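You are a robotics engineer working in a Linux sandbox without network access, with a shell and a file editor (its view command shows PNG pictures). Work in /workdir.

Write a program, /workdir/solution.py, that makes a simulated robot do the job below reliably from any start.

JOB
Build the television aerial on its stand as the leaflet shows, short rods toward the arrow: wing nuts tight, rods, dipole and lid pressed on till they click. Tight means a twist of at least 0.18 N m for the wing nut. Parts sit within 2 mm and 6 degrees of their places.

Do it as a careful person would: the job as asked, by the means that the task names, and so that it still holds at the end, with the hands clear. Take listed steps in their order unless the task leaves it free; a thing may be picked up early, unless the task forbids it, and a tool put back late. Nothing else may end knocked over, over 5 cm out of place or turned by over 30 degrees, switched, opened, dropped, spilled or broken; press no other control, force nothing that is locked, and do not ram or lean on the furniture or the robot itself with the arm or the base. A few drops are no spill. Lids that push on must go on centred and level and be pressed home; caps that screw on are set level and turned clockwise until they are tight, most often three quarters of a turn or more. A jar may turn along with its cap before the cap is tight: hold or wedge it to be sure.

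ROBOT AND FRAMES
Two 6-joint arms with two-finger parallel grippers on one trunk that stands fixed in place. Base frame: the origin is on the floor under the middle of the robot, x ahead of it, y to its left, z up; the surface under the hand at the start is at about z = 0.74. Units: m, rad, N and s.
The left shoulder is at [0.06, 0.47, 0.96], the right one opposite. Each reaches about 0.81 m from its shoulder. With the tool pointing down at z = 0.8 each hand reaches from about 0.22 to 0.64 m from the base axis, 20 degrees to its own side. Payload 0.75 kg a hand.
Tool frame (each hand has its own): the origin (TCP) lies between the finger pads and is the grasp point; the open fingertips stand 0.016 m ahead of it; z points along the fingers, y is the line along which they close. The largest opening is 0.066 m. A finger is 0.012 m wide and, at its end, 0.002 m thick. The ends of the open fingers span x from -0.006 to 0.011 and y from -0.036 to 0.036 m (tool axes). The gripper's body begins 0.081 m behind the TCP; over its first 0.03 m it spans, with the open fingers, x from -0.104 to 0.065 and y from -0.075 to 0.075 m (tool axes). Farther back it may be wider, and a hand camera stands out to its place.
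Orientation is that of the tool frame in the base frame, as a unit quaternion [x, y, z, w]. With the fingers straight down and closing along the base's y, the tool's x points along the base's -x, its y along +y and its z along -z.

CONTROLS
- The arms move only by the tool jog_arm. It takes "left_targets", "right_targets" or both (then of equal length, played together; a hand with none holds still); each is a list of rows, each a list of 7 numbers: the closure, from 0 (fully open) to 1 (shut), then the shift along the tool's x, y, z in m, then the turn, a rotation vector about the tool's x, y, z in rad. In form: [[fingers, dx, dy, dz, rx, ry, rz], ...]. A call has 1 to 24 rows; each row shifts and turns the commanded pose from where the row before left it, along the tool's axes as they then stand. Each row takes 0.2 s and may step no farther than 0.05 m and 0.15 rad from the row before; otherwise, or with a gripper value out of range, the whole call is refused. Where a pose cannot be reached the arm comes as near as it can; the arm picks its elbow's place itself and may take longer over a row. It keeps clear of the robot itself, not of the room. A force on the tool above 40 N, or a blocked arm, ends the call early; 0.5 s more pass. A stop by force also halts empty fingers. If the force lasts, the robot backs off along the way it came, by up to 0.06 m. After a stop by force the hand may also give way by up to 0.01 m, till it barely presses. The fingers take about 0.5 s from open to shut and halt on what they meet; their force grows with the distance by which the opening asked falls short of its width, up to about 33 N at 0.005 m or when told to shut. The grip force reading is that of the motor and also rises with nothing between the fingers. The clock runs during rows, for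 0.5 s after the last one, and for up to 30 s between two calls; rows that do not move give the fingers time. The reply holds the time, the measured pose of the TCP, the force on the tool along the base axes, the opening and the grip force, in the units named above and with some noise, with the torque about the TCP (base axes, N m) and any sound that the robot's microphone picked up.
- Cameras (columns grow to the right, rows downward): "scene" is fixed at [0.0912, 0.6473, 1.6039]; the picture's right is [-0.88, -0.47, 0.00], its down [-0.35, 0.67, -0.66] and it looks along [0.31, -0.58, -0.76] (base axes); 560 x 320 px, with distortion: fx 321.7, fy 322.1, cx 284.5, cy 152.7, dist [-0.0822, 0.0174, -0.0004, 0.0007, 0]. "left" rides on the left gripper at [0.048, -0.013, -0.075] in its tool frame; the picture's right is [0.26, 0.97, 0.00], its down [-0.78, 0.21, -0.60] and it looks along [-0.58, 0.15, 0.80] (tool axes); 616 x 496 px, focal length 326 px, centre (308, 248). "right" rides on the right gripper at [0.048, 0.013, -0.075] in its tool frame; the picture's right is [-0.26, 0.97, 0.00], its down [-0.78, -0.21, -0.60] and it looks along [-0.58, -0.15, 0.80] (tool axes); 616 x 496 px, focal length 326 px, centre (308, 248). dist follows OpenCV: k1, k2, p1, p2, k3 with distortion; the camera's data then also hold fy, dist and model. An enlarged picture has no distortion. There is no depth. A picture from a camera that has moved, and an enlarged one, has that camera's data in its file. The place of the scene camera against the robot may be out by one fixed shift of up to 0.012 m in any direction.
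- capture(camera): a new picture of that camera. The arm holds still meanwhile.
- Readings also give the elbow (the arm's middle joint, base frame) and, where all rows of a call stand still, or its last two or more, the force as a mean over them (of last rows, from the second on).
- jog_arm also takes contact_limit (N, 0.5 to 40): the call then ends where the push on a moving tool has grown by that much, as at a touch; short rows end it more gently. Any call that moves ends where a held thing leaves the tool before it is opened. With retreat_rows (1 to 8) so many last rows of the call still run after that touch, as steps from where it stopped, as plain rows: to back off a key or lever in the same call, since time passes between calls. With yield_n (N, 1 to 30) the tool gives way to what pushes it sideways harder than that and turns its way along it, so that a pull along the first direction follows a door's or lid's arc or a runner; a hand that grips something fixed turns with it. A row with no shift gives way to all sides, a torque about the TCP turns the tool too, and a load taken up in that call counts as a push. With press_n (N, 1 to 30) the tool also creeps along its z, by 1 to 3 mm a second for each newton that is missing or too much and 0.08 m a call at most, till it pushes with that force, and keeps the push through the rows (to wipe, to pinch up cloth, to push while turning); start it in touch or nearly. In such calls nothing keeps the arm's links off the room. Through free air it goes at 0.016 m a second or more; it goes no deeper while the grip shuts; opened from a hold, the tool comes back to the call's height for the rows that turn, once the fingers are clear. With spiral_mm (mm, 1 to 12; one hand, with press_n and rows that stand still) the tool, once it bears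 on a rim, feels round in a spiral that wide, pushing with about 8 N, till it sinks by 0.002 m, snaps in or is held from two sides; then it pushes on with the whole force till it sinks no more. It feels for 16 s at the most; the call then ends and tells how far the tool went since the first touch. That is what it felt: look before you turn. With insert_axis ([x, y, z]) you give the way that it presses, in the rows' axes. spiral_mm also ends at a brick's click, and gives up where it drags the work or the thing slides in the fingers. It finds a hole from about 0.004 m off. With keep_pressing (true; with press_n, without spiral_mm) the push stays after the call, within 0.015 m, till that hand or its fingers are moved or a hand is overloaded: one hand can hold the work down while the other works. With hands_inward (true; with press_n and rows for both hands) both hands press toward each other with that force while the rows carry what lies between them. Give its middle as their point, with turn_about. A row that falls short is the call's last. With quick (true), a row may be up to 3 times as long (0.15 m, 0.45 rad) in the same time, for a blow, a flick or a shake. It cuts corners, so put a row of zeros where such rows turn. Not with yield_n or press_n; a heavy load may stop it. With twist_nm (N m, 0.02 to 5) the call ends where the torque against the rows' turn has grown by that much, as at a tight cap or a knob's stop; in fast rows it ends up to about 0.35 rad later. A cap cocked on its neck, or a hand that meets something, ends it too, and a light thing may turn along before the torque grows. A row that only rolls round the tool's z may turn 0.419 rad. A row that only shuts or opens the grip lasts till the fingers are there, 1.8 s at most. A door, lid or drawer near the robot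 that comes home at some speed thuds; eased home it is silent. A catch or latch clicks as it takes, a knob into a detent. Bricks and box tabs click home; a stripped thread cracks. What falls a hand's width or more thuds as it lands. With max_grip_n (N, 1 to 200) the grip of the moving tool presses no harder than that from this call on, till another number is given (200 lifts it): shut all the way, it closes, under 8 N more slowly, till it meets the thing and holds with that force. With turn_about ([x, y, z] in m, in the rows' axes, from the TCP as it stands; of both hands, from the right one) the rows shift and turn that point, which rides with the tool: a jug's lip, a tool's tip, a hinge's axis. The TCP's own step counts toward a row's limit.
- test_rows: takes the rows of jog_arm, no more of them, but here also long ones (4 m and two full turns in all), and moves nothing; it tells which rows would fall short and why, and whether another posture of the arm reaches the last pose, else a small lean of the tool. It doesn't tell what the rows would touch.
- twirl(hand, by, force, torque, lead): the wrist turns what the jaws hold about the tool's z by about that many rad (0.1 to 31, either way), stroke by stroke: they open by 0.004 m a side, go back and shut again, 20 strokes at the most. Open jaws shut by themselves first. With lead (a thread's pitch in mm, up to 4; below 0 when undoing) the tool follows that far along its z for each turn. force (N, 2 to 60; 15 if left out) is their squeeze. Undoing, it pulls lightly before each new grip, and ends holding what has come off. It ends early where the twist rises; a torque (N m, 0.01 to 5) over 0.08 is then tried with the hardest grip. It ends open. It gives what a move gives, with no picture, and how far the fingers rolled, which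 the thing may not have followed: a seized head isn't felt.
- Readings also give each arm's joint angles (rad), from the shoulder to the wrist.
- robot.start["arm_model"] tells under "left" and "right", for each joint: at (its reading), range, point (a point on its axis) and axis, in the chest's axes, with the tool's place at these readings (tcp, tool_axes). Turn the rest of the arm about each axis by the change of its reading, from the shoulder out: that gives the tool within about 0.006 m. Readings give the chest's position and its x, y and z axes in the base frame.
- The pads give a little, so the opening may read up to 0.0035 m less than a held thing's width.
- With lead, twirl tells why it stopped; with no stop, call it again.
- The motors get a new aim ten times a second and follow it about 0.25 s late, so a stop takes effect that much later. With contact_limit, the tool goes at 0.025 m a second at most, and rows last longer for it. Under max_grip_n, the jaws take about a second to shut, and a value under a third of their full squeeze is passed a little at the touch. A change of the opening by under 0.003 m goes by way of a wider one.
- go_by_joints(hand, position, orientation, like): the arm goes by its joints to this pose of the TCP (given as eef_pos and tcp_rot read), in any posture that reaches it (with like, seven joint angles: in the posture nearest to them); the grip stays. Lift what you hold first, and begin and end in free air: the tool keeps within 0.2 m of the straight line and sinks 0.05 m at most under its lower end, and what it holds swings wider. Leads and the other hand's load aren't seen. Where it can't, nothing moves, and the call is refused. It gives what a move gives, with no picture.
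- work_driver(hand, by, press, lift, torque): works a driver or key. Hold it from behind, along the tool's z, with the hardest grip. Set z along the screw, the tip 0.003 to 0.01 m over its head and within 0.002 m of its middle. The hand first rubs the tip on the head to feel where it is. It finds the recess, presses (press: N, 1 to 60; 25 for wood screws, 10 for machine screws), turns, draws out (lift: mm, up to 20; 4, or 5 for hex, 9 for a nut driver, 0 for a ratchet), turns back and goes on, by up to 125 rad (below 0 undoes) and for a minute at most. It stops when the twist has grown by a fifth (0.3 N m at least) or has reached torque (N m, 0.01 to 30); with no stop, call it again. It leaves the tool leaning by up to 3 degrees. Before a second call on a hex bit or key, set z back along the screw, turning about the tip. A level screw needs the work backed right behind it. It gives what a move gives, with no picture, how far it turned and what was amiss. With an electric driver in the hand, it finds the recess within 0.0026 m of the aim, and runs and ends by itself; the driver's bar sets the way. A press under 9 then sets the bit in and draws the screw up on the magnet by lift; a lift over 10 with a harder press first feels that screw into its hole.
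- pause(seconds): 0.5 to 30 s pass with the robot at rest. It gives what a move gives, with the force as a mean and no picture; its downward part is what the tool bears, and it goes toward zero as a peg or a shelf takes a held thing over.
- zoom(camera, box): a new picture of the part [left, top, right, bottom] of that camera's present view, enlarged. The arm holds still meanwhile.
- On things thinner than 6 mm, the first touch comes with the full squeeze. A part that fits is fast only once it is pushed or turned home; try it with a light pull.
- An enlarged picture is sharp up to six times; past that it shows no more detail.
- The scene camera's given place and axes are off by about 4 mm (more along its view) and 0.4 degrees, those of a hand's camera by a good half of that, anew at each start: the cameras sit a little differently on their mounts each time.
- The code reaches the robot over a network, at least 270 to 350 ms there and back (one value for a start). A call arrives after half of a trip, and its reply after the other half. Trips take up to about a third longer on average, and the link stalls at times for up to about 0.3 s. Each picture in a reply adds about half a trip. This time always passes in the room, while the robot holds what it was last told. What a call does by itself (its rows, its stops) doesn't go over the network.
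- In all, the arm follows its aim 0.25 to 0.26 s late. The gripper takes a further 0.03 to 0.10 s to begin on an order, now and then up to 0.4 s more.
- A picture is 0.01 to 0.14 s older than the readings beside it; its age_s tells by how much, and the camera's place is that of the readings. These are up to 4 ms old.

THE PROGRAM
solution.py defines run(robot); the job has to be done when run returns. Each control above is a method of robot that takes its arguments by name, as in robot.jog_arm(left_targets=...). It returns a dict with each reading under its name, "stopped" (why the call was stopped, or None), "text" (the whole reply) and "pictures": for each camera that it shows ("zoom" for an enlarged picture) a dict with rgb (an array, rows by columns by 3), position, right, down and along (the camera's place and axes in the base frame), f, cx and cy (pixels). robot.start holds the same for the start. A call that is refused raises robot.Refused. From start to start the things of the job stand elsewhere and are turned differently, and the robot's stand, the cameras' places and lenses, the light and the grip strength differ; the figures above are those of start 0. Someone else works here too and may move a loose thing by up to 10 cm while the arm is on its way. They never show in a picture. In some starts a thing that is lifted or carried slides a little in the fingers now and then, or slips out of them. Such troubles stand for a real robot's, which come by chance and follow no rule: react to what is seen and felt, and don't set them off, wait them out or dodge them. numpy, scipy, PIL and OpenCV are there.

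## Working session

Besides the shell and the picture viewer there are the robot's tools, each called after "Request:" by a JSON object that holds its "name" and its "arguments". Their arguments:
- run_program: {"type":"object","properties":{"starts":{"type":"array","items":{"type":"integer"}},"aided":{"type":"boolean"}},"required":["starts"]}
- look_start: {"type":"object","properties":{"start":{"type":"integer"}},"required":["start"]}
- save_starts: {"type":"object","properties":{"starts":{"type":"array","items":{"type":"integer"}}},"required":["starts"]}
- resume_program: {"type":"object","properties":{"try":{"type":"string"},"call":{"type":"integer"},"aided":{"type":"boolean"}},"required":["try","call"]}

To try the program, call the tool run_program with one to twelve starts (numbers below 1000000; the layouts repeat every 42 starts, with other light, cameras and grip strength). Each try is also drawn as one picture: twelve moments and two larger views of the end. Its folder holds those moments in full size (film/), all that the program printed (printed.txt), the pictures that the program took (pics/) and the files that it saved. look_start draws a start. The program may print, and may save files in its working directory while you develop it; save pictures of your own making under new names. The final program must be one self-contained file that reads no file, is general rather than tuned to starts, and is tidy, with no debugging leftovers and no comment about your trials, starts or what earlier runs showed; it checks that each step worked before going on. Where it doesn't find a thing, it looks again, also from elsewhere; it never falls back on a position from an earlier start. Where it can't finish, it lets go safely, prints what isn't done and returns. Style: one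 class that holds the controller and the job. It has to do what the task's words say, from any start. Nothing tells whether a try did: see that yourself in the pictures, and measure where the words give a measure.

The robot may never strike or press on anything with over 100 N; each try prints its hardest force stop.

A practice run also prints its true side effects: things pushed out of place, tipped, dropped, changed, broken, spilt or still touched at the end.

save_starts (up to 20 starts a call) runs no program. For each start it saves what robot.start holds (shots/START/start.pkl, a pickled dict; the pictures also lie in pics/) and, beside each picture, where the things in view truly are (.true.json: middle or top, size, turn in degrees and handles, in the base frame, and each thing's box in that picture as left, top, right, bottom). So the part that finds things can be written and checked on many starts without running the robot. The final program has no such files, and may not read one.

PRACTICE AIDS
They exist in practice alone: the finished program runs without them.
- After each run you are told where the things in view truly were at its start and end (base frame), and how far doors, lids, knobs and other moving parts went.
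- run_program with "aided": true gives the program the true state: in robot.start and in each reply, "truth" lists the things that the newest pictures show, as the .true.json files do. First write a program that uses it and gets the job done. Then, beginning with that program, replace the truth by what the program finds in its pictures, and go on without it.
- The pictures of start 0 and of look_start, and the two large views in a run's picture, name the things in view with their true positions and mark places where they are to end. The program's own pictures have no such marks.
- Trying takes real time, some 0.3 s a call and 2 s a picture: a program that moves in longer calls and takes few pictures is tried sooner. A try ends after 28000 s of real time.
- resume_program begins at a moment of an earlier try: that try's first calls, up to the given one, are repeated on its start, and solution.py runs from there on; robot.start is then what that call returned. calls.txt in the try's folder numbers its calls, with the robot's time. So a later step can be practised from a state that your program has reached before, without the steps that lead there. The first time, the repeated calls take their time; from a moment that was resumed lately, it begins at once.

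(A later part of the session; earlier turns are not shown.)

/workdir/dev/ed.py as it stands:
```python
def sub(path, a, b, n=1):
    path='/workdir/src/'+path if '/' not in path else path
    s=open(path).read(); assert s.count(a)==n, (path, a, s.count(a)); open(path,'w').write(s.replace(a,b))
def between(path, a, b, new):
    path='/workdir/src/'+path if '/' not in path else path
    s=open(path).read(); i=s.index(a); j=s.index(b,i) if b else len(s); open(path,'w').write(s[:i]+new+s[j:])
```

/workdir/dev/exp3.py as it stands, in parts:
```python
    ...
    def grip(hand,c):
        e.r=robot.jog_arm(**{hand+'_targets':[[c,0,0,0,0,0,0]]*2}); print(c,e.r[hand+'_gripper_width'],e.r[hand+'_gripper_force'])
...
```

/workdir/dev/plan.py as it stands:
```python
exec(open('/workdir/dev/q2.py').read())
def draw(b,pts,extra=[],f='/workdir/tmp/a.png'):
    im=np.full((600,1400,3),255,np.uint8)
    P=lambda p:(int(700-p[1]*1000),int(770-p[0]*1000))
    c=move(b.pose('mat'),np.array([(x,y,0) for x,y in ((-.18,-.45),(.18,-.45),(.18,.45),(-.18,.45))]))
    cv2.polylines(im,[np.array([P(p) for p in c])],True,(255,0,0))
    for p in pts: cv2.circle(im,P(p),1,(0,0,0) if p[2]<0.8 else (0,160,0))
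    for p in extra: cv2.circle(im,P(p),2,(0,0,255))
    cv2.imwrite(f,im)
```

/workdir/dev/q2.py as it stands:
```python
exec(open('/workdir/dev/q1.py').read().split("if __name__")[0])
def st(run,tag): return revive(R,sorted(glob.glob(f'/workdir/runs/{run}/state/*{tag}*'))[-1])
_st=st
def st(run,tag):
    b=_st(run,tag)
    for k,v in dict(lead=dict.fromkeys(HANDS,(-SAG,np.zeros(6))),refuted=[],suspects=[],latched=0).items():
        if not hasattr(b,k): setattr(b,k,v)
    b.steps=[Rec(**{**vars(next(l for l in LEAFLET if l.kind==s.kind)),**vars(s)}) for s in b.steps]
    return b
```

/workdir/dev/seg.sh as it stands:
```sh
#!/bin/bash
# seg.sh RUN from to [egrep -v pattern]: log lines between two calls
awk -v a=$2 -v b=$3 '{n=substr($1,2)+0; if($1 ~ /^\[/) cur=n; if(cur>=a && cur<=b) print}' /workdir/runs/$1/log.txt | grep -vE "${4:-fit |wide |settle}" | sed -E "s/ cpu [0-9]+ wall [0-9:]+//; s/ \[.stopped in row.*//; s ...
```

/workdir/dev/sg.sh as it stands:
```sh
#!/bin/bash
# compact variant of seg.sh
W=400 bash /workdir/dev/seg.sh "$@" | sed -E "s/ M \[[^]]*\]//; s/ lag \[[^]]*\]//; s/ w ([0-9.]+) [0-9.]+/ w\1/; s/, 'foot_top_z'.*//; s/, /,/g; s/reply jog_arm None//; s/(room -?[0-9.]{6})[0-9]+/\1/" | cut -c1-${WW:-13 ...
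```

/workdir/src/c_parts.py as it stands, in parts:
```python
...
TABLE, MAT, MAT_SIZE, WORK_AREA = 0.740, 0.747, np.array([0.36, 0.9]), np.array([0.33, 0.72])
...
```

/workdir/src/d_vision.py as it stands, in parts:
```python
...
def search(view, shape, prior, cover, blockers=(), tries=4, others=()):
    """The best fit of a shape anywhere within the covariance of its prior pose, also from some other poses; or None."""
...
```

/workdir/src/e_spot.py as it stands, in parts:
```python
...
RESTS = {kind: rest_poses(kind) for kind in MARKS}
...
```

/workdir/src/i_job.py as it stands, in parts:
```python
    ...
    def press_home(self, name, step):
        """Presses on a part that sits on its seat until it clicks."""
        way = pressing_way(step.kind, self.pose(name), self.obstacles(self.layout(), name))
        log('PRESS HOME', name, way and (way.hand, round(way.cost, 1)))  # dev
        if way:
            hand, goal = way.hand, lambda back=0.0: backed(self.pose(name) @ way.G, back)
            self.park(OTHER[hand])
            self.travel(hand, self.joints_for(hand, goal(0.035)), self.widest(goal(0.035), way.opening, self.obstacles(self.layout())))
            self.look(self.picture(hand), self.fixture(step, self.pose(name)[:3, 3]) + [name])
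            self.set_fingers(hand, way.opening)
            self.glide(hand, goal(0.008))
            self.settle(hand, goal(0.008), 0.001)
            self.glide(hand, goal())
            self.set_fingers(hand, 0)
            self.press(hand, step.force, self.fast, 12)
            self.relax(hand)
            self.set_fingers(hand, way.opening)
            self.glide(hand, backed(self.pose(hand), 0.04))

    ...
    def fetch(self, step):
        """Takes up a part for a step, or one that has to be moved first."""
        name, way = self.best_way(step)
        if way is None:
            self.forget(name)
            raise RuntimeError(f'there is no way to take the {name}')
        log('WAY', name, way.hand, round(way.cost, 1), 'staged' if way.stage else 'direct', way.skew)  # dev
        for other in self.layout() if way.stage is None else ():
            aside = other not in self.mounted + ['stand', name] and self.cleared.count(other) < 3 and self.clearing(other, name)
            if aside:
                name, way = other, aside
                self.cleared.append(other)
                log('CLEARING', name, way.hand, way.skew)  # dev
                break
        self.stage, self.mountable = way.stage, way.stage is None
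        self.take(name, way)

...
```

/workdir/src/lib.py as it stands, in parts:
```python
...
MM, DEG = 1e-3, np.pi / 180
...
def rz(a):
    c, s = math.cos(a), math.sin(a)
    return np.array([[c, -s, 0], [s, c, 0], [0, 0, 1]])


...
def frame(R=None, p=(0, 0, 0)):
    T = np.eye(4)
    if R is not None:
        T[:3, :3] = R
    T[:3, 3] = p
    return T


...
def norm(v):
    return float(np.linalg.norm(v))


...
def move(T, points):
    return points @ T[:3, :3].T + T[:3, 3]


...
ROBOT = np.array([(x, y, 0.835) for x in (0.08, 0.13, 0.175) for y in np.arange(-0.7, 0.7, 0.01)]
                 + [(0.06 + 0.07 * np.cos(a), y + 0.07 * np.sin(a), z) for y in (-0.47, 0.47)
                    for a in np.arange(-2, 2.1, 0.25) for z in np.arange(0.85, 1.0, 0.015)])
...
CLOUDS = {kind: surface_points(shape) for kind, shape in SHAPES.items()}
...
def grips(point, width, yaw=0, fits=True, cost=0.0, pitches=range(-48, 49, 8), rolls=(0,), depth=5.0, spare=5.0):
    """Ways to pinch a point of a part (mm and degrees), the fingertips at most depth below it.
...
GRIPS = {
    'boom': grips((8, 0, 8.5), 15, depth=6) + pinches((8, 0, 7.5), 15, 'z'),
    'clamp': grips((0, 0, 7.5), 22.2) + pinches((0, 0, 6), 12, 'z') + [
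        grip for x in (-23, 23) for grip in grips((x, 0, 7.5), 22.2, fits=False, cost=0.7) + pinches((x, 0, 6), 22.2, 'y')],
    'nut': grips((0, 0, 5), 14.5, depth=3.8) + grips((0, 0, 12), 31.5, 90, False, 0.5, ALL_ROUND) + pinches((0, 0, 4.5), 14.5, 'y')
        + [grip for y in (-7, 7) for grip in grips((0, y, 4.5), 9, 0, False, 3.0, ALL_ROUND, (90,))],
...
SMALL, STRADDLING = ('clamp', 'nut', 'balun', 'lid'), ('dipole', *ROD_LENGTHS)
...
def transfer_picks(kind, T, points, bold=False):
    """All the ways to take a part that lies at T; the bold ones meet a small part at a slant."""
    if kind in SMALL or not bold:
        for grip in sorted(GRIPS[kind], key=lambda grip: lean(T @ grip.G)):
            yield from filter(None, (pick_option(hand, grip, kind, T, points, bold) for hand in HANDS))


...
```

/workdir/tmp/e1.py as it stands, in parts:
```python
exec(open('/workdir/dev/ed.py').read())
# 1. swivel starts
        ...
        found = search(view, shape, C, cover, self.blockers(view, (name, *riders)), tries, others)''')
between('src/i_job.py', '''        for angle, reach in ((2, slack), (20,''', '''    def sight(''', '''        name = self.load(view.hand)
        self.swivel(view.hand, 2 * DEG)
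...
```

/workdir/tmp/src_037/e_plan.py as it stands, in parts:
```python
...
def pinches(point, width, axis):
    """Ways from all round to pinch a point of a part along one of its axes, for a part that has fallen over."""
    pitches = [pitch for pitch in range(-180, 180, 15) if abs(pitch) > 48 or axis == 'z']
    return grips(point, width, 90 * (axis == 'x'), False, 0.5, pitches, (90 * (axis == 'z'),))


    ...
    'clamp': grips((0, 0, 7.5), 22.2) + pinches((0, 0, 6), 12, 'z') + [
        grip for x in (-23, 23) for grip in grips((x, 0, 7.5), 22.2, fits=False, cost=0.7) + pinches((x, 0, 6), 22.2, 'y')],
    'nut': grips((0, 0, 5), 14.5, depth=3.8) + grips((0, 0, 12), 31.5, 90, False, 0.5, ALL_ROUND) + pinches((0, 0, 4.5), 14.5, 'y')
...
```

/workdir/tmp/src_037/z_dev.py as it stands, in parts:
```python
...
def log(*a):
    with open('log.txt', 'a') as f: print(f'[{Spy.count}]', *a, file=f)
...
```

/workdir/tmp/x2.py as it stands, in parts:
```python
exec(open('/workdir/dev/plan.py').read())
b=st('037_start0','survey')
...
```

```bash
cd /workdir && cat src/h_move.py
```

```text
    # ---- travelling
    def tool_at(self, hand, q):
        """Where the tool truly is when the joints read q."""
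        arm = shift(*-SHOULDER[hand]) @ forward(hand, q + self.joint_errors(hand, q)[0])
        return self.nodes[hand + ' base'].T @ arm @ self.nodes[hand + ' wrist'].T @ self.nodes[hand].T

    def load(self, hand):
        return next((name for name, node in self.nodes.items() if node.kind and node.parent == hand), None)

    def surroundings(self, hand):
        """Points on all that a travelling hand has to keep clear of."""
        other = links(OTHER[hand], self.q[OTHER[hand]])[0][[2, 4, 5], :3, 3]
        arm = (np.linspace(other[:-1], other[1:], 12).reshape(-1, 1, 3) + 0.07 * np.vstack([np.eye(3), -np.eye(3)])).reshape(-1, 3)
        return np.vstack([self.obstacles(self.layout(), self.load(hand)), move(self.pose('mat'), EASEL), arm])

    def clearance(self, hand, q, points):
        """The room around the hand, the forearm and the load, which needs more the longer it is, at the joint readings q; 0.03 at the most."""
        T, load, width = self.tool_at(hand, q), self.load(hand), max(self.width(hand), OPENING * (1 - self.closure[hand]))
        bodies = [(BODY, T, 1)] + [(FINGERS[s], T @ shift(y=s * width / 2), 1) for s in (-1, 1)]
        if load:
            bodies.append((SHAPES[self.nodes[load].kind], T @ self.nodes[load].T, 0.9 + self.span(hand) / 0.25))
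        rooms = [arm_room(hand, q, points), 0.03]
        for shape, U, need in bodies:
            corners, far = move(U, shape.corners), 0.03 * need
            near = points[((points > corners.min(0) - far) & (points < corners.max(0) + far)).all(1)]
            rooms += [distance(shape, move(inv(U), near), far) / need, (corners[:, 2].min() - TABLE) / need]
        return min(rooms)

    def span(self, hand):
        """How far the load stands out."""
        return np.abs(SHAPES[self.nodes[self.load(hand)].kind].corners).max() if self.load(hand) else 0

    def above(self, hand, T, height):
        """Joint readings for the pose T raised to a height, and drawn in toward the shoulder as far as need be."""
        inward = unit(np.append(SHOULDER[hand][:2] - T[:2, 3], 0))
        for k in range(9):
            q = self.joints_for(hand, shift(*(0.02 * k * inward + max(height - T[2, 3], 0) * UP)) @ T, 0.02)
            if q is not None and q[2] > 0.6:
                return q
        return None

    def routes(self, hand, end):
        """Ways through the joints' space to the readings end, the shortest first."""
        S, E = self.pose(hand), self.tool_at(hand, end)
        yield [end]
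        for height in (0.85, 0.9, 0.95, 1.0, 1.06):
            for out, back in ((0, 0), (0.05, 0), (0, 0.05), (0.05, 0.05)):
                first, last = backed(S, out), backed(E, back)
                stops = [self.joints_for(hand, first), self.above(hand, first, height), self.above(hand, last, height), self.joints_for(hand, last)]
                yield [q for q in stops if q is not None] + [end]
            near = [self.above(hand, frame(T[:3, :3], SHOULDER[hand] + (T[:3, 3] - SHOULDER[hand]) * [0.8, 0.8, 1]), height) for T in (S, E)]
            yield [q for q in (self.above(hand, S, height), *near, self.above(hand, E, height)) if q is not None] + [end]
        for shifts, height in zip(DETOURS, itertools.cycle((0.92, 0.98, 1.04))):
            first, last = shift(*shifts[0]) @ S, shift(*shifts[1]) @ E
            stops = [self.joints_for(hand, first), self.above(hand, first, height), self.above(hand, last, height), self.joints_for(hand, last)]
            yield [q for q in stops if q is not None] + [end]

    def travel(self, hand, end, width=None):
        """Takes the hand through free air to the joint readings end, by a route with room to spare."""
        if end is None:
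            raise RuntimeError('the place is out of reach')
        if width is not None:
            self.closure[hand] = 1 - width / OPENING
        points, span, best = self.surroundings(hand), self.span(hand), None
        ends = [self.clearance(hand, q, points) for q in (self.q[hand], end)]
        for tried, stops in enumerate(self.routes(hand, end)):
            path, gone, last = [], [0.0], self.q[hand]
            for stop in stops:
                turns = np.abs(stop - last)
                sweep = turns @ [0.5, 0.55, 0.4, 0.1, 0.2, 0.03] + span * (turns[0] + turns[3:].sum())
                count = int(np.ceil(max(sweep / 0.045, turns[3:].sum() / 0.22 + turns[:3].sum() / 0.15) - 0.05))
                shares = np.linspace(0, 1, count + 1)[0 if path and count else 1:]
                path += [last + (stop - last) * share for share in shares]
                gone += [gone[-1] + sweep * share for share in shares]
                last = stop if count else last
            spare = 0.0
            for q, s in zip(path, gone[1:]):
                need = min(0.025, ends[0] - 0.002 + 0.12 * s, ends[1] - 0.002 + 0.12 * (gone[-1] - s))
                spare = min(spare, (self.clearance(hand, q, points) - need) / (0.6 * abs(need) + 0.003))
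                if best and spare <= best.spare:
                    break
            else:
                best = Rec(spare=spare, path=path or [end])
            if best.spare >= (0 if tried < 25 else -0.5):
                break
        log('travel', hand, len(best.path), 'spare', round(best.spare, 1), tried, (np.array(ends) * 1e3).round())  # dev
        if best.spare < -1:
            raise RuntimeError('no free way for the hand')
        if not self.follow(hand, best.path, quick=True):
            raise RuntimeError('the hand was stopped on its way')
        self.note_lead(hand)

    def park(self, hand):
        q = PARKED
        if norm(self.q[hand] - q) > 0.2:
            self.travel(hand, q)

    def lookout(self, hand, point, reach, avoid=()):
        """Joint readings and their cost for a view of a point from about that far above, unlike the views to avoid."""
        options, points = [], self.surroundings(hand)
        for slant, bearing, spin in itertools.product((0, 0.25, 0.5, 0.75), np.arange(8) * np.pi / 4, np.arange(12) * np.pi / 6):
            R = rz(bearing) @ ry(slant) @ rz(spin) @ DOWN
            if slant or not bearing:
                q = inverse(hand, frame(R @ rx(-0.2), point - reach * R[:, 2]) @ inv(self.lens[hand]), 0.1)
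                if q is not None and q[2] > 0.7:
                    alike = sum(max(0, 1 - norm(R[:, 2] - d) / 0.5) for d in avoid)
                    options.append((4 * slant ** 2 + 0.15 * norm(q - self.q[hand]) + 0.15 * abs(q[3]) + 3 * alike, q, R[:, 2]))
        for cost, q, direction in sorted(options, key=lambda o: o[0])[:30]:
            if self.clearance(hand, q, points) > 0.025:
                return Rec(cost=cost, hand=hand, q=q, direction=direction)
        return None
```

```bash
cd /workdir && cat > tmp/x4.py <<'EOF'
exec(open('/workdir/dev/plan.py').read())
import sys
GRIPS['clamp']+= [g for x in (-31,31) for g in grips((x,0,7.5),22.2,fits=False,cost=1.2)]
def skews(kind, grip, bold=False):
    if bold: return list(itertools.product((0, 12, -12, 24, -24, 36, -36, 48, -48), (0, 8, -8, 16, -16, 24, -24)))[1:]
    if kind == 'nut': return [(twist, 0) for twist in (0, 14, -14, 28, -28, 42, -42)[:7 if grip.fits else 3]]
    return [(0, 0), (10, 0), (-10, 0)][:3 if kind in SMALL else 1]
cases=[(0,0.512,-0.032,'clamp',0.602,-0.02,66),(1,0.51,0.015,'nut',0.594,0.043,-69),(4,0.51,0.065,'clamp',0.597,0.108,-81),(6,0.505,0.075,'clamp',0.627,0.104,-110),(8,0.51,0.065,'balun',0.592,0.025,-115),
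 (11,0.46,0.115,'nut',0.54,0.123,173),(2,0.46,0.115,'balun',0.585,0.104,-14),(99,0.51,0.015,'nut',0.63,0.025,20),(98,0.51,0.015,'balun',0.62,0.025,40)]
for n,sx,sy,kind,x,y,yaw in cases:
    T=frame(rz(yaw*DEG),(x,y,MAT))@RESTS[kind][0]; out=[]
    for dx,dy in ((0,0),(0,-0.04),(0,0.04),(0,-0.08),(0,0.08),(-0.04,0)):
        S=frame(rz(-np.pi/2),(sx+dx,sy+dy,MAT)); pts=np.vstack([ROBOT,move(S,CLOUDS['stand'])])
        P=list(transfer_picks(kind,T,pts)) or list(transfer_picks(kind,T,pts,True))
        p=min(P,key=lambda p:p.cost,default=None)
        out.append('-' if p is None else f'{p.cost:.1f}{p.hand[0]}{p.skew}'.replace(' ',''))
    print(n,kind,out,flush=True)
EOF
time python3 tmp/x4.py
```

```text
0 clamp ['7.2r(12,0)', '-', '2.7r(0,0)', '-', '2.7r(0,0)', '2.9r(0,0)']
1 nut ['7.6l(-24,-16)', '2.2l(0,0)', '-', '2.0l(14,0)', '-', '2.4l(0,0)']
4 clamp ['1.9l(0,0)', '1.9l(0,0)', '4.3l(-10,0)', '1.9l(0,0)', '9.2l(36,8)', '1.9l(0,0)']
6 clamp ['6.3l(36,0)', '6.2l(36,-8)', '6.4l(36,0)', '6.2l(36,-8)', '6.6l(36,0)', '6.2l(36,-8)']
8 balun ['6.0r(0,-8)', '-', '4.8r(-10,0)', '7.7l(-48,0)', '2.4l(0,0)', '5.1r(-10,0)']
11 nut ['3.2l(0,0)', '1.1l(0,0)', '3.0l(28,0)', '0.2l(0,0)', '0.4l(0,0)', '0.2l(0,0)']
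2 balun ['2.5l(0,0)', '2.4l(0,0)', '0.8l(0,0)', '0.6l(0,0)', '0.8l(0,0)', '0.8l(0,0)']
99 nut ['13.2l(36,-24)', '6.9l(0,16)', '-', '6.6l(24,0)', '-', '6.0l(24,0)']
98 balun ['9.7l(12,24)', '5.6l(-10,0)', '-', '3.1l(0,0)', '-', '3.1l(0,0)']
real	1m5.022s
user	1m3.909s
sys	0m0.098s
```

```bash
cd /workdir && cat > tmp/e3.py <<'EOF'
exec(open('/workdir/dev/ed.py').read())
between('src/e_plan.py', '''    if kind == 'nut':
        return [(twist, 0)''', '''    return [(0, 0), (10, 0)''', '''    if bold:
        return list(itertools.product((0, 12, -12, 24, -24, 36, -36, 48, -48), (0, 8, -8, 16, -16, 24, -24)))[1:]
    if kind == 'nut':
        return [(twist, 0) for twist in (0, 14, -14, 28, -28, 42, -42)[:7 if grip.fits else 3]]
''')
sub('src/e_plan.py', '''        grip for x in (-23, 23) for grip in grips((x, 0, 7.5), 22.2, fits=False, cost=0.7) + pinches((x, 0, 6), 22.2, 'y')],''',
'''        grip for s in (-1, 1) for grip in grips((23 * s, 0, 7.5), 22.2, fits=False, cost=0.7)
        + grips((31 * s, 0, 7.5), 22.2, fits=False, cost=1.7) + pinches((23 * s, 0, 6), 22.2, 'y')],''')
sub('src/i_job.py', "self.cleared.count(other) < 3", "self.cleared.count(other) < 6")
EOF
python3 tmp/e3.py; cat tmp/s1b.txt | tail -1; for n in 2 10 12 15 9; do echo "== $n"; grep -hE "SETBACK|GAVE|REFASTEN|PRESS HOME" runs/037_start$n/log.txt | sed "s/RuntimeError//; s/SETBACK/S/; s/PRESS HOME/PH/" | cut -c1-70 | tr '\n' ';' | cut -c1-1800; echo; done
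```

```text
maxrss MB 286
== 2
[358] S ('the bracket has not stayed on its seat') ;[378] S ('no free way for the hand') ;[675] PH dipole ('left', np.float64(0.6));[696] REFASTEN ['dipole'] 2;[699] PH dipole ('left', np.float64(0.6));[723] REFASTEN [] 2;[886] PH lid ('left', np.float64(0.0));[903] REFASTEN ['lid', 'dipole'] 1;[906] PH lid ('left', np.float64(0.0));[929] REFASTEN ['dipole'] 1;[933] PH dipole ('left', np.float64(0.5));[1071] S ('the reflector 1 has shifted in the fingers') ;[1233] PH red 2 ('left', np.float64(0.0));[1390] S ('the red 1 does not go on') ;[1529] S ('the red 1 does not go on') ;[1663] S ('the red 1 does not go on') ;

== 10
[141] S ('the hand was stopped on its way') ;[320] S ('the fingers have missed the clamp') ;[453] S ('no clamp is to be found') ;[530] S ('the fingers have missed the clamp') ;[554] S ('the fingers have missed the clamp') ;[576] S ('the fingers have missed the clamp') ;[660] S ('the fingers have missed the clamp') ;[660] GAVE UP clamp;[857] S ('the nut 1 does not get tight') ;[928] S ('the nut 1 does not get tight') ;

== 12
[614] S ('the balun has not stayed on its seat') ;[642] S ('the balun has not stayed on its seat') ;[659] S ('the balun sits badly in the fingers') ;[729] PH lid ('right', np.float64(0.1));[752] REFASTEN ['lid', 'dipole'] 1;[756] PH lid ('right', np.float64(0.1));[779] REFASTEN ['dipole'] 1;[782] S ('the dipole has not stayed on its seat') ;[944] S ('the reflector 2 has shifted in the fingers') ;[950] S ('the reflector 2 has turned in the fingers') ;[987] S ('no free way for the hand') ;[1011] S ('the reflector 2 has shifted in the fingers') ;[1075] S ('the reflector 2 has shifted in the fingers') ;[1230] S ('the reflector 2 has shifted in the fingers') ;[1232] GAVE UP reflector;[1386] S ('the reflector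 2 does not go on') ;[1416] S ('the fingers have missed the reflector 2') ;[1430] S ('the fingers have missed the reflector 2') ;

== 15
[670] PH dipole ('left', np.float64(1.4));[757] S ('no free way for the hand') ;[813] PH lid ('left', np.float64(0.2));[922] PH reflector 2 ('left', np.float64(0.4));[1042] S ('the fingers have missed the red 1') ;[1057] S ('the fingers have missed the red 1') ;[1225] S ('the red 1 does not go on') ;[1251] S ('the fingers have missed the red 1') ;[1271] S ('the fingers have missed the red 1') ;[1292] S ('the fingers have missed the red 1') ;[1292] GAVE UP red;[1576] S ('the green 2 sits badly in the fingers') ;

== 9
[482] PH dipole ('left', np.float64(0.6));[494] S ('the dipole has not stayed on its seat') ;[574] S ('the balun has not stayed on its seat') ;[626] S ('the balun has not stayed on its seat') ;[660] S ('the balun sits badly in the fingers') ;[780] PH lid ('left', np.float64(0.0));[802] REFASTEN ['lid', 'dipole'] 1;[805] PH lid ('left', np.float64(0.0));[826] REFASTEN ['dipole'] 1;[829] PH dipole ('left', np.float64(0.6));[908] S ('the reflector 2 has shifted in the fingers') ;[1017] PH reflector 1 ('left', np.float64(0.0));[1152] PH yellow 2 ('right', np.float64(0.0));[1327] S ('the green 2 does not go on') ;[1355] S ('the fingers have missed the green 2') ;[1369] S ('the fingers have missed the green 2') ;[1389] S ('the fingers have missed the green 2') ;[1404] S ('the fingers have missed the green 2') ;[1418] S ('the fingers have missed the green 2') ;[1418] GAVE UP green;[1555] S ('the green 1 does not go on') ;[1658] S ('the green 1 has shifted in the fingers') ;[1805] S ('the green 1 does not go on') ;
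```

```bash
cd /workdir && WW=150 bash dev/sg.sh 037_start2 300 380 "settle|travel|relaxed|lower|doubt|vantages" | tail -22; echo; WW=150 bash dev/sg.sh 037_start2 640 724 "settle|travel|relaxed|lower|doubt|vantages" | tail -42
```

```text
[364] spot [484. 408.] view 0 0.87 []
[364] spot [249. 517.] view 0 0.81 []
[369] spot [388. 344.] view 2 1.07 []
[369] spot [388. 347.] view 3 1.0 []
[369] spot [424. 355.] view 2 0.99 ['bracket 0.50 t93']
[369] fit bracket ok score 0.32 odd 0.0 share 0.98 away [-4.5 -0.5 -0.1 -0.1 -0.1 0.2]
[369] fit bracket ok score 0.37 odd 0.3 share 0.76 away [0.1 0.6 -0. 0.1 0.1 -0.1]
[369] fit bracket ok score 0.36 odd 0.6 share 0.82 away [-0.1 0.1 -0.3 -0. 0.2 -0.3]
[369] fit bracket ok score 0.43 odd 0.9 share 0.89 away [0.5 0.1 0.3 0. 0.1 -0.1]
[369] accepted bracket 0.5 [482. 367.5 759.5] yaw -102.4 up [-55.9 12.1] 3 low 747
[369] WAY bracket left 22.4 staged (0,0)
[371] fit bracket ok score 0.45 odd 0.3 share 0.91 away [-0.5 -0.3 0. 0. 0.1 -0.7]
[371] wide bracket ok score 0.45 odd 0.0 share 0.91 away [-0.5 -0.3 0.1 0. 0.1 -0.7]
[371] fit reflector 1 ok score 0.48 odd 0.3 share 0.55 away [0.1 -0. 0.2 0.1 0.1 -0.1]
[371] take bracket left change [-0.3 -0.3 0.1 -0. 0.2 -0.3] opening 0.038 lean 3 False
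[373] fit bracket ok score 0.44 odd 0.4 share 0.76 away [0.1 0. 0.3 -0. 0. -0.4]
[373] wide bracket ok score 0.44 odd 0.1 share 0.76 away [0.1 0.1 0.4 -0.2 0.1 -0.4]
[375] grasp error [0.2 -0.2 0.5 -0. 0.2 -0.]
[376] gripped F [0.5,0.3,5.7] w0.0231 tool [391. 342.2 764.8]
[378] fit bracket ok score 0.46 odd 1.5 share 0.62 away [0.1 0.6 -1.1 0.2 -0. 0.]
[378] wide bracket ok score 0.47 odd 0.1 share 0.61 away [0.1 0.6 -1.2 0.3 -0. 0.]
[378] SETBACK RuntimeError('no free way for the hand') 

[677] fit boom ok score 0.65 odd 1.0 share 0.50 away [-0.3 -0. 0.1 0. 0.1 -0.]
[677] fit dipole ok score 0.48 odd 0.6 share 0.88 away [-0.2 -0. -0.3 0. 0.1 -0.]
[682] push F [0.2,-1.9,11.4] w0.0531 tool [461.8 246.8 868.8]
[683] push F [4.6,-4.6,15.3] w0.0531 tool [461.9 246.8 868.7]
[684] push F [1.8,-3.3,13.8] w0.0531 tool [461.8 246.9 868.6]
[685] push F [2.0,-2.7,14.0] w0.0531 tool [461.8 246.9 868.6]
[686] push F [4.8,-3.5,18.8] w0.0531 tool [461.8 246.9 868.4]
[687] push F [1.2,-1.1,16.6] w0.0531 tool [461.7 247. 868.5]
[688] push F [7.2,-5.8,21.9] w0.0531 tool [461.4 246.9 867.9]
[689] push F [4.9,-3.2,20.6] w0.0531 tool [461.5 246.9 867.7]
[690] push F [9.2,-6.4,22.1] w0.0531 tool [461.3 247. 867.6]
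[691] push F [5.8,-4.7,20.4] w0.0531 tool [461.3 247.3 866.2]
[692] push F [10.6,-6.5,24.8] w0.0531 tool [461.2 247.4 866.2]
[696] CHECKPOINT done dipole t 1383.1
[696] REFASTEN ['dipole'] 2
[698] fit boom+ ok score 0.44 odd 0.4 share 0.89 away [-0.4 -0.1 -0.2 -0.1 -0.1 0.1]
[698] wide boom+ ok score 0.49 odd 0.1 share 0.88 away [-0.4 -0.1 -0. -0.1 -0. 0.1]
[698] fit boom ok score 0.68 odd 1.3 share 0.35 away [-0.2 -0.1 0.4 0. 0.1 -0.]
[698] fit dipole ok score 0.55 odd 0.4 share 0.76 away [-0.2 0.3 -0.5 0.8 -0.2 0.5]
[698] wide dipole ok score 0.56 odd 0.1 share 0.75 away [-0.5 0.3 -0.6 0.8 0.5 0.3]
[698] PLACED dipole True [-0.2 0.3 -0.5 0.8 -0.2 0.5] True 2
[699] TRUTH {'folded dipole',[0.462,0.25,0.852],89.0,0
[699] PRESS HOME dipole ('left',np.float64(0.6))
[701] fit boom+ ok score 0.45 odd 1.5 share 0.85 away [0.3 -0. -0.6 0.1 -0.1 0.]
[701] wide boom+ ok score 0.43 odd 0.8 share 0.85 away [0.3 -0. -0.6 0.1 -0.1 0.]
[701] fit boom ok score 0.60 odd 1.8 share 0.50 away [-0.3 -0.1 0.4 0. 0.1 0.]
[701] fit dipole ok score 0.50 odd 1.3 share 0.88 away [-0.3 -0.1 0. -0.2 -0.1 0.]
[709] push F [1.1,-0.7,5.1] w0.0532 tool [461.7 247.5 869.5]
[710] push F [2.9,-1.7,6.9] w0.0532 tool [461.7 247.5 869.4]
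[711] push F [4.5,-2.4,9.6] w0.0532 tool [461.7 247.5 869.4]
[712] push F [6.4,-4.0,13.7] w0.0532 tool [461.7 247.6 869.4]
[713] push F [5.4,-2.3,14.1] w0.0532 tool [461.6 247.6 869.2]
[714] push F [9.2,-5.4,16.4] w0.0532 tool [461.5 247.7 869.2]
[715] push F [6.0,-2.9,16.9] w0.0532 tool [461.5 247.8 869.]
[716] push F [8.9,-4.3,18.4] w0.0532 tool [461.3 247.8 869.]
[717] push F [6.8,-2.0,16.8] w0.0532 tool [461.2 247.9 869.]
[718] push F [3.8,-2.0,16.0] w0.0532 tool [461.1 247.9 868.7]
[719] push F [12.2,-5.1,21.4] w0.0531 tool [461.1 247.9 868.2]
[720] push F [10.4,-6.0,21.7] w0.053 tool [461. 248. 867.9]
[723] CHECKPOINT done dipole t 1423.0
[723] REFASTEN [] 2
[723] WAY balun left 3.2 direct (-10,0)
```

```bash
cd /workdir && for n in 2 12 9 1; do echo "== $n"; grep -n -i "heard" runs/037_start$n/log.txt | cut -c1-110 | head -14; done; sed -n 1,77p src/z_dev.py | cut -c1-220
```

```text
== 2
727:[351]    reply jog_arm None ['heard: thud']
1187:[635]    reply jog_arm None ['heard: pop']
1216:[659]    reply jog_arm None ['heard: pop']
1230:[668]    reply jog_arm None ['heard: snap']
1560:[900]    reply jog_arm None ['heard: snap']
1562:[901]    reply jog_arm None ['heard: pop']
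1620:[940]    reply jog_arm None ['heard: snap']
1666:[966]    reply jog_arm None ['heard: snap']
1724:[995]    reply jog_arm None ['heard: snap']
1931:[1107]    reply jog_arm None ['heard: snap']
2095:[1226]    reply jog_arm None ['heard: snap']
2099:[1228]    reply jog_arm None ['heard: pop']
2122:[1238]    reply jog_arm None ['heard: snap']
2972:[1798]    reply jog_arm None ['heard: pop']
== 12
1078:[578]    reply jog_arm None ['heard: snap']
1219:[652]    reply jog_arm None ['heard: pop']
1293:[692]    reply jog_arm None ['heard: snap']
1381:[746]    reply jog_arm None ['heard: snap, pop']
1449:[790]    reply jog_arm None ['heard: snap']
1451:[791]    reply jog_arm None ['heard: pop']
1458:[793]    reply jog_arm None ['heard: pop']
1487:[806]    reply jog_arm None ['heard: snap']
1492:[809]    reply jog_arm None ['heard: snap']
1588:[883]    reply jog_arm None ['heard: snap']
== 9
985:[475]    reply jog_arm None ['heard: snap']
990:[478]    reply jog_arm None ['heard: pop']
1007:[490]    reply jog_arm None ['heard: snap']
1009:[492]    reply jog_arm None ['heard: pop']
1054:[515]    reply jog_arm None ['heard: snap']
1158:[584]    reply jog_arm None ['heard: pop']
1211:[619]    reply jog_arm None ['heard: snap']
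1241:[634]    reply jog_arm None ['heard: pop']
1337:[689]    reply jog_arm None ['heard: snap']
1494:[792]    reply jog_arm None ['heard: snap, pop']
1560:[838]    reply jog_arm None ['heard: snap']
1722:[943]    reply jog_arm None ['heard: snap']
1781:[972]    reply jog_arm None ['heard: snap']
1865:[1010]    reply jog_arm None ['heard: snap']
== 1
1568:[894]    reply jog_arm None ['heard: snap']
1573:[897]    reply jog_arm None ['heard: pop']
1592:[911]    reply jog_arm None ['heard: snap']
1657:[947]    reply jog_arm None ['heard: pop']
1671:[956]    reply jog_arm None ['heard: snap']
1970:[1143]    reply jog_arm None ['heard: snap, pop']
2034:[1186]    reply jog_arm None ['heard: snap']
2035:[1187]    reply jog_arm None ['heard: pop']
2090:[1217]    reply jog_arm None ['heard: snap']
2095:[1220]    reply jog_arm None ['heard: pop']
2118:[1234]    reply jog_arm None ['heard: snap']
2159:[1257]    reply jog_arm None ['heard: snap']
2236:[1295]    reply jog_arm None ['heard: snap']

# ================= development only
import pickle, os, json, time, sys, traceback
np.set_printoptions(precision=2, suppress=True, linewidth=200)
KINDS = {'aerial stand': 'stand', 'aerial boom': 'boom', 'boom clamp': 'clamp', 'reflector bracket': 'bracket', 'balun board': 'balun', 'wing nut': 'nut',
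         'folded dipole': 'dipole', 'dipole lid': 'lid', 'reflector rod': 'reflector', 'long director rod': 'red', 'medium director rod': 'yellow', 'short director rod': 'green'}
def log(*a):
    with open('log.txt', 'a') as f: print(f'[{Spy.count}]', *a, file=f)
def mm(x): return (np.array(x) / [MM, MM, MM, DEG, DEG, DEG]).round(1)
def brief(T): return f'{(T[:3,3]*1e3).round(1)} yaw {heading(T)/DEG:.1f} up {(T[:3,2]/DEG).round(1)[:2]}'
class Spy:
    count = 0; limit = 1e9
    def __init__(s, robot): s.r = robot; s.start = robot.start; s.Refused = robot.Refused
    def __getattr__(s, name):
        f = getattr(s.r, name)
        def g(**k):
            r = f(**k); Spy.count += 1
            if r.get('time_s', 0) > Spy.limit: raise SystemExit('time limit')
            extra = [l for l in r['text'].split('\n') if not l.startswith(('time_s', 'left_', 'right_', 'chest', 'truth', 'left joints', 'right joints', 'stops so far'))] if name not in ('capture', 'zoom') else [l for l 
            if r.get('stopped') or extra: log('   reply', name, r.get('stopped'), [e for e in extra if e])
            with open('trace.txt', 'a') as t: print(Spy.count, name, {a: (len(v) if 'targets' in a else v) for a, v in k.items() if a not in ('like', 'position', 'orientation')}, r.get('time_s'), *[r.get(h + x) for h in 
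            if 'truth' in r: Spy.truth = r['truth']
            return r
        return g
def overlay(view, items):
    im = ((view.rgb[..., ::-1] / 255.) ** 0.7 * 255).astype(np.uint8).copy() if not hasattr(view, 'im') else view.im
    for shape, C, bl, col in items:
        s = samples(view, shape, C, bl, 500)
        if len(s.p):
            for x, y in np.rint(image_edges(view, C, s)[0]).astype(int): im[y, x] = col
    view.im = im
    return im
def trace_fit(self, view, name, found, good, wide, shape):
    if not hasattr(view, 'n'):
        view.n = Spy.count; os.makedirs('fit', exist_ok=True)
    if good or not name.startswith('nut'):
        C = found.C if found else inv(self.pose(view.camera)) @ self.pose(name.strip('+'))
        cv2.imwrite(f'fit/{view.n:04d}.jpg', overlay(view, [(shape, C, self.blockers(view, self.mounted if '+' in name else [name]), ((255, 0, 255) if wide else (255, 255, 0) if '+' in name else (0, 255, 255)) if good el
    log('  wide' if wide else '  fit', name, 'none' if not found else f'{"ok" if good else "BAD"} score {found.score:.2f} odd {found.odd:.1f} share {found.share:.2f} away {mm(found.away)}')
AerialBuilder.trace_fit = trace_fit
def checkpoint(self, tag):
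    os.makedirs('state', exist_ok=True)
    d = {k: v for k, v in vars(self).items() if k != 'robot'}; d['_start'] = self.robot.start; d['_count'] = Spy.count
    pickle.dump(d, open(f'state/{Spy.count:04d}_{tag}.pkl', 'wb')); log('CHECKPOINT', tag, 't', self.reply['time_s'], 'cpu', round(time.process_time()), 'wall', time.strftime('%H:%M:%S'))
AerialBuilder.checkpoint = checkpoint
def revive(robot, path):
    d = pickle.load(open(path, 'rb')); b = AerialBuilder.__new__(AerialBuilder)
    spy = Spy(robot); spy.start = d.pop('_start'); Spy.count = d.pop('_count'); vars(b).update(d); b.robot = spy
    return b
def begin(robot):
    if robot.start.get('time_s', 1) > 0 or 'left_eef_pos' not in robot.start:
        paths = open('/workdir/src/resume.txt').read().strip().split('\n')
        gap = lambda p: abs(pickle.load(open(p, 'rb'))['reply']['time_s'] - robot.start.get('time_s', 0))
        return revive(robot, min(paths, key=gap))
    return AerialBuilder(Spy(robot))
def true_pose(t):
    kind = KINDS[t['name']]; c = SHAPES[kind].corners; mid = (c.min(0) + c.max(0)) / 2
    if kind == 'balun': mid[2] = 0.01
    return kind, frame(rz(t['yaw'] * DEG), t['centre']) @ shift(*-mid)
def from_truth(self, things):
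    n = {}
    for t in things:
        kind, T = true_pose(t); n[kind] = n.get(kind, 0) + 1
        self.add(f'{kind} {n[kind]}' if kind in ('nut', *ROD_LENGTHS) else kind, None, T, spread(1, 1, 0.5, 0.2, 0.2, 0.6), kind=kind)
def show_truth(self, hand, *kinds, above=0.):
    if 'truth' not in self.robot.start: return
    r = self.robot.capture(camera='scene')
    for t in ([] if 'truth' not in r else r['truth']['things'] if isinstance(r['truth'], dict) else r['truth']):
        if KINDS.get(t['name']) in kinds and t['centre'][2] > above: log('   TRUTH', {k: v for k, v in t.items() if k not in ('box', 'size')})

def state(b, hand, tag=''):
    r = b.reply
    log(tag, 'F', r[hand + '_force'], 'M', r[hand + '_ft_torque'], 'w', r[hand + '_gripper_width'], r[hand + '_gripper_force'], 'lag', ((b.q[hand] - b.aim[hand]) * 1e3).round(0), 'tool', (b.pose(hand)[:3, 3] * 1e3).round

def dump_views(self, views):
    pickle.dump(dict(shots=[dict(rgb=v.rgb, f=v.f, c=v.c, hand=v.hand, q=v.q, width=v.width, close=v.close, truth=[]) for v in views], start=self.robot.start), open('survey.pkl', 'wb'))
AerialBuilder.dump_views = dump_views
```

```bash
cd /workdir && sed -n 20p src/z_dev.py | cut -c200-500; WW=150 bash dev/sg.sh 037_start2 622 672 "travel|doubt|vantages|fit |wide " | tail -50; sed -n '631,637p' runs/037_start2/trace.txt | cut -c1-110
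```

```text
[624] push F [-4.0,2.0,9.4] w0.0531 tool [462.7 250.9 878.6]
[625] push F [-3.8,1.7,12.3] w0.0531 tool [463. 250.8 878.1]
[626] push F [2.0,-0.4,16.9] w0.0531 tool [462.9 251.1 877.8]
[627] push F [-2.5,3.1,13.3] w0.0531 tool [463. 252.8 876.3]
[628] push F [0.8,0.3,15.4] w0.0531 tool [463.1 253.5 875.3]
[629] push F [4.4,-3.5,17.0] w0.0531 tool [462.1 250.9 873.]
[630] push F [3.9,-4.1,13.3] w0.0531 tool [461.9 250.1 871.4]
[631] push F [6.4,-5.6,12.5] w0.0531 tool [461.6 249.7 870.8]
[632] push F [9.4,-7.5,16.3] w0.0531 tool [461.6 249.6 870.]
[632] PECK dipole [0. 0.] [-0.4 0.8 -3.2 0.7 -0.3 -0.1] False 0.0
[633] TRUTH {'folded dipole',[0.463,0.251,0.853],89.0,2
[634] relaxed F [1.6,-1.8,-1.7] w0.0531 tool [461.7 248.4 869.5]
[635]  ['heard: pop']
[637] in hand 2 deeper 1.5
[637] settle [-1.3 0.4 -4.8] [1. 0.9 -0.1]
[638] settle [1.6 0.7 -5.4] [0.4 0.6 0.1]
[639] settle [0.6 0. -5.9] [0.5 0.6 0.2]
[640] settle [-1.1 0.4 -6.2] [0.9 0.6 -0.1]
[642] lower [0.9 0.9 16.2 -0.2 0.2 0.4] F [-0.8,1.2,1.4] w0.0531 tool [461. 251.9 885.8]
[643] lower [1.1 1. 10.1 0.2 0. 0.2] F [-2.4,1.7,0.5] w0.0531 tool [461.1 251.9 879.8]
[644] lower [-0.9 -1.8 9. -0.4 0.5 -0.3] F [-1.5,0.1,1.1] w0.0531 tool [463.6 250.1 878.6]
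[645] lower [0.4 -0.1 5.3 0.2 -0. 0.1] F [-2.5,1.0,1.4] w0.0531 tool [462.2 251.2 874.9]
[646] lower [0.5 -0.2 5.2 0.2 0. -0.1] F [-4.9,2.2,4.8] w0.0531 tool [462.3 251.3 874.8]
[647] lower [0.5 -0.5 5. 0.2 -0. -0.1] F [-7.5,3.2,9.7] w0.0531 tool [462.6 251.3 874.6]
[648] push F [-5.3,1.3,13.5] w0.0531 tool [462.7 251.1 874.4]
[649] push F [-5.2,1.5,16.2] w0.0531 tool [462.9 251.1 874.1]
[650] push F [0.8,-1.4,18.5] w0.0531 tool [462.8 251. 874.1]
[651] push F [0.1,0.8,18.7] w0.0531 tool [463. 251.1 873.9]
[652] push F [1.9,-0.4,20.1] w0.0531 tool [463.2 251.8 873.2]
[653] push F [-1.1,-0.3,18.0] w0.0531 tool [463.2 252.3 872.6]
[654] push F [4.2,-4.0,14.3] w0.0531 tool [461.9 250.2 867.9]
[655] push F [5.5,-4.2,14.8] w0.0531 tool [461.9 250.1 867.4]
[656] push F [4.4,-4.3,14.2] w0.0531 tool [461.8 249.8 866.8]
[656] PECK dipole [0. 0.] [-1.2 0.3 -2.8 0.1 0.3 0.] False 3.0
[657] TRUTH {'folded dipole',[0.463,0.251,0.853],89.0,2
[658] relaxed F [2.7,-2.5,-4.2] w0.0531 tool [461.7 249. 866.4]
[659]  ['heard: pop']
[661] in hand 3 deeper 4.7
[661] settle [-0. -1.8 -4.9] [0.3 1. -0.5]
[662] settle [0.2 0.4 -5.1] [0.3 1.1 0.3]
[663] lower [0.3 0.2 14.3 -0. 1.1 0.] F [-1.3,0.0,0.7] w0.0531 tool [461.7 251. 880.9]
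[664] lower [-0.1 -0.5 10.6 -0. 1.1 -0.1] F [-1.2,0.7,0.7] w0.0531 tool [462.4 250.6 877.2]
[665] lower [-0.2 -1.2 7.4 -0. 1.1 0.] F [-1.9,1.1,3.5] w0.0531 tool [463.1 250.5 874.]
[666] lower [0. 0.4 4.1 0.4 0.8 0.1] F [-4.7,0.5,2.9] w0.0531 tool [461.7 250.5 870.6]
[667] lower [-1. -0.3 1.5 0.4 0.9 0.1] F [-1.4,-0.8,1.9] w0.0531 tool [462.4 249.5 868.1]
[668]  ['heard: snap']
[668] lower [-1.5 -0.2 -0.4 0.3 0.6 0.1] F [-4.9,1.3,2.9] w0.0531 tool [462.3 248.9 866.2]
[668] PECK dipole [-1.2 0.] [-2.7 -0.2 -0.4 0.3 0.6 0.1] True 3.8
[669] TRUTH {'folded dipole',[0.463,0.25,0.852],89.0,1
[670] relaxed F [-6.1,2.9,-2.5] w0.0531 tool [462.2 248.8 866.3]
631 jog_arm {'left_targets': 2} 1302.6 [0.4625, 0.2458, 0.8704] [0.571, 0.508, 0.0, 1.494, -0.157, 1.197, -1.0
632 jog_arm {'left_targets': 2} 1303.9 [0.4625, 0.2457, 0.8696] [0.571, 0.508, 0.0, 1.496, -0.155, 1.194, -1.0
633 capture {'camera': 'scene'} None
634 jog_arm {'left_targets': 2} 1305.7 [0.4626, 0.2444, 0.8691] [0.572, 0.508, 0.0, 1.497, -0.155, 1.189, -1.0
635 jog_arm {'left_targets': 3} 1307.1 [0.4629, 0.2443, 0.8905] [0.574, 0.482, 0.0, 1.464, -0.155, 1.248, -1.0
636 jog_arm {'left_targets': 1} 1308.2 [0.4634, 0.2448, 0.8893] [0.572, 0.48, 0.0, 1.473, -0.155, 1.236, -1.02
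637 capture {'camera': 'left'} None None None None None None
```

```bash
cd /workdir && grep -n "extra = " src/z_dev.py | cut -c200-420; grep -h "heard" runs/03[5-7]_start*/log.txt | grep -v "jog_arm" | head; python3 - <<'EOF'
import glob,re
# pops with no earlier unmatched snap, and snaps followed by show_truth
for f in sorted(glob.glob('/workdir/runs/03[4-7]_start*/log.txt')):
    n=0; ev=[]
    for l in open(f):
        if 'heard' in l:
            for s in re.findall('snap|pop',l): ev.append(s[0]+l.split(']')[0][1:])
        if 'CHECKPOINT done' in l and re.search('dipole|lid|reflector|red|yellow|green',l): ev.append('|')
    seg=' '.join(ev).split('|')
    odd=[s for s in seg if s.count('p')>=s.count('s') and s.count('p')>0]
    print(f.split('/')[3],[s.strip() for s in odd])
EOF
```

```text
, 'zoom') else [l for l in r['text'].split('\n') if 'heard' in l]
034_start3 []
035_start11 []
035_start13 ['s498 p508', 's536 p544', 's592 p602', 's759 p769']
035_start16 ['s581 p591 s602 p612 s626 p637 s653 p661 s672 p682 s694 p704 s715 p725 p746 s756 p764']
035_start2 ['s508 p515 s590 p600 p619 s632 p643 s744 p754 s768 p779 s811 p822 s837 p844 s855 p865 s878 p886 s899 p907 s938 p946 s993 p1003 p1023 s1035']
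035_start3 []
035_start4 []
035_start6 []
035_start8 []
036_start0 []
036_start1 []
036_start10 ['p971 s972 s973 p976 p984 s987 s989 p989 p1022 s1022']
036_start12 []
036_start14 []
036_start15 []
036_start17 ['p849 s1042']
036_start19 ['p603 s611 s615 p615 s616 p620 p724 s891']
036_start2 ['s900 p900 p987 s995']
036_start5 []
036_start7 []
036_start9 ['s645 p645 p868 s876', 'p1010']
037_start0 []
037_start1 ['p947 s956 s1143 p1143']
037_start10 []
037_start12 ['p652 s692 s746 p746']
037_start14 []
037_start15 []
037_start17 ['p781 s819']
037_start19 ['s616 p617']
037_start2 ['p635 p659 s668', 's900 p901', 'p1798']
037_start5 []
037_start7 []
037_start9 ['p584 s619 p634 s689 s792 p792']
```

```bash
cd /workdir && WW=150 bash dev/sg.sh 037_start12 779 783 "travel|doubt|vantages" | tail -12; grep -h "PLACED" runs/037_start*/log.txt | awk '{print $3}' | sort | uniq -c | tr '\n' ' '; python3 - <<'EOF'
import glob,re,numpy as np
R={}
for f in glob.glob('/workdir/runs/037_start*/log.txt'):
    for l in open(f):
        m=re.search(r'\[(\d+)\] PLACED (\w+)( \d)? (\w+) \[(.*)\]',l)
        if m:
            o=np.array(m[5].split(),float); k=m[2] if m[2] not in('red','yellow','green') else 'director'
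            R.setdefault(k,[]).append((f.split('start')[1][:-8]+'/'+m[1],m[4],o))
for k,v in R.items():
    print(k,len(v),[(t,ok,o.tolist()) for t,ok,o in v if ok=='False' or np.hypot(*o[:2])>2.2 or abs(o[2])>4 or np.linalg.norm(o[3:])>5])
EOF
```

```text
[779] REFASTEN ['dipole'] 1
[781] fit boom+ ok score 0.58 odd 1.0 share 0.61 away [0.3 -0.2 -0.1 0.2 0.1 -0.2]
[781] wide boom+ ok score 0.58 odd 0.5 share 0.61 away [0.2 -0.2 -0.1 0.2 0.1 -0.2]
[781] fit boom ok score 0.75 odd 0.9 share 0.26 away [0.2 0.5 0.3 -0. -0.1 0.2]
[781] fit lid ok score 0.74 odd 0.1 share 1.00 away [0.1 0.3 0.2 -0.3 0.2 -0.]
[781] fit balun none
[781] fit dipole ok score 0.53 odd 1.3 share 0.55 away [-0.3 -0.1 -0. -0.2 0.3 0.3]
[781] wide dipole ok score 0.61 odd 3.1 share 0.56 away [-2.5 5. -5.9 1. 2.2 -0.4]
[781] PLACED dipole True [-2.5 4.9 -5.7 1.2 2. -0.4] True 1
[782] TRUTH {'folded dipole',[0.448,-0.101,0.852],-88.0,0
[782] SETBACK RuntimeError('the dipole has not stayed on its seat') 
[782] WAY dipole right 2.4 direct (0,0)
     16 balun      12 boom      13 bracket      10 clamp      19 dipole      11 green      15 lid      14 red      29 reflector      14 yellow boom 12 []
clamp 10 []
bracket 13 [('2/354', 'False', [0.0, 0.0, 0.0, 0.0, 0.0, 0.0]), ('2/357', 'True', [-4.8, -0.1, -4.9, 0.8, -6.8, -0.4])]
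dipole 19 [('12/781', 'True', [-2.5, 4.9, -5.7, 1.2, 2.0, -0.4])]
balun 16 [('19/553', 'True', [-0.1, -0.2, -4.9, -0.4, -5.2, 0.5]), ('9/573', 'True', [2.7, 1.4, -8.0, 3.8, -0.8, 0.9]), ('9/625', 'True', [-2.8, -1.2, -5.0, -0.6, -3.5, -0.5]), ('12/613', 'True', [5.4, -1.6, -5.9, -2.8, -5.9, -1.2]), ('12/641', 'True', [-4.2, 2.1, -9.1, 3.6, -0.0, -2.9]), ('5/821', 'True', [5.7, 1.9, -1.2, 3.5, -7.5, 1.3]), ('7/779', 'True', [0.5, 0.4, -4.6, 1.3, 1.6, 0.3]), ('1/962', 'True', [5.1, -3.0, -0.4, 0.3, -1.0, 0.4])]
lid 15 []
reflector 29 []
director 39 []
```

```bash
cd /workdir && WW=150 bash dev/sg.sh 037_start2 325 353 "travel|vantages|fit boom|wide boom|fit stand" | tail -32; grep -h "travel" runs/037_start2/log.txt | grep -E "^\[378\]"; grep -B3 "no free way" runs/037_start1[25]/log.txt | grep travel | cut -c1-120
```

```text
[328] wide bracket ok score 0.50 odd 0.0 share 1.00 away [-0.4 -0.1 -0.3 0. 0.1 -0.]
[329] settle [1.9 0.3 0.3] [-0.1 -0.2 -0.3]
[330] settle [1.4 -1. 1.3] [-0.2 0.1 0.1]
[331] settle [0.4 -0.7 1.5] [-0.5 -0. 0.3]
[332] grasp error [1. -2. -0.8 0.3 -0. 0.1]
[333] gripped F [-1.9,2.1,2.1] w0.014 tool [357. 338.5 780.4]
[335] fit bracket ok score 0.48 odd 1.0 share 0.89 away [1.2 -0.1 0.1 -0.4 -0.1 -0.4]
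[335] wide bracket ok score 0.48 odd 0.1 share 0.89 away [1.2 -0.1 0.1 -0.4 -0.2 -0.4]
[335] in hand 1 deeper -0.9
[335] mount bracket left cost 0.1 ['boom']
[337] fit bracket ok score 0.53 odd 0.2 share 0.89 away [0. -0. 0. -0. -0. 0.1]
[337] wide bracket ok score 0.53 odd 0.0 share 0.89 away [0. 0. 0. -0. -0. 0.1]
[337] doubt [0.4 0.2 0.7 0.3 0.3 0.2]
[340] fit bracket ok score 0.53 odd 0.3 share 0.88 away [0. -0. -0. -0.1 0. 0.1]
[340] wide bracket ok score 0.53 odd 0.0 share 0.89 away [0. -0. 0. -0.1 -0. 0.1]
[340] doubt [0.7 0.7 0.8 0.3 0.3 0.2] lean 8 room 0.0064 in hand [-1.7 -0.1 -1. -0.4 0.3 -0.3]
[340] CHECKPOINT hover bracket t 741.6
[340] in hand 1 deeper -0.9
[340] settle [-2.7 0.8 -3.5] [-0.3 0.1 -0.4]
[341] settle [2.1 -0.7 -2.3] [0.4 0.4 0.2]
[342] settle [1.6 1.3 -1.6] [0.4 -0. -0.2]
[343] settle [-0.2 0.3 -1.2] [-0. 0.3 0.3]
[344] lower [0.2 1.3 17.3 0.4 0.5 -0.2] F [-2.2,-0.4,4.3] w0.0139 tool [447.6 352.4 892.1]
[345] lower [0.7 0.3 13.3 -0.1 0.6 -0.1] F [-1.6,-0.5,5.5] w0.014 tool [446.9 351.9 888.2]
[346] lower [0.4 -0.3 9.7 -0.5 0.7 0.2] F [-0.3,-0.4,5.0] w0.0139 tool [446.6 352.2 884.5]
[347] lower [-0.8 -0.2 7.1 -0.7 0.8 0.2] F [-2.2,1.3,6.1] w0.014 tool [446.8 353.3 881.9]
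[348] lower [-1.2 -0.3 4.6 -1. 1. 0.3] F [-7.4,1.7,8.7] w0.0139 tool [446.8 353.6 879.5]
[348] PECK bracket [0. 0.] [-1.2 -0.3 4.6 -1. 1. 0.3] False 0.0
[349] TRUTH {'reflector bracket',[0.449,0.344,0.893],-90.0,0
[350] relaxed F [-2.2,0.3,2.6] w0.0139 tool [447.1 353.5 879.8]
[351]  ['heard: thud']
[353] CHECKPOINT set bracket t 757.6
[378] travel left 14 spare -1.2 85 [10. 17.]
runs/037_start12/log.txt-[987] travel right 56 spare -1.1 85 [2. 3.]
runs/037_start15/log.txt-[757] travel right 59 spare -1.1 85 [ 7. 22.]
```

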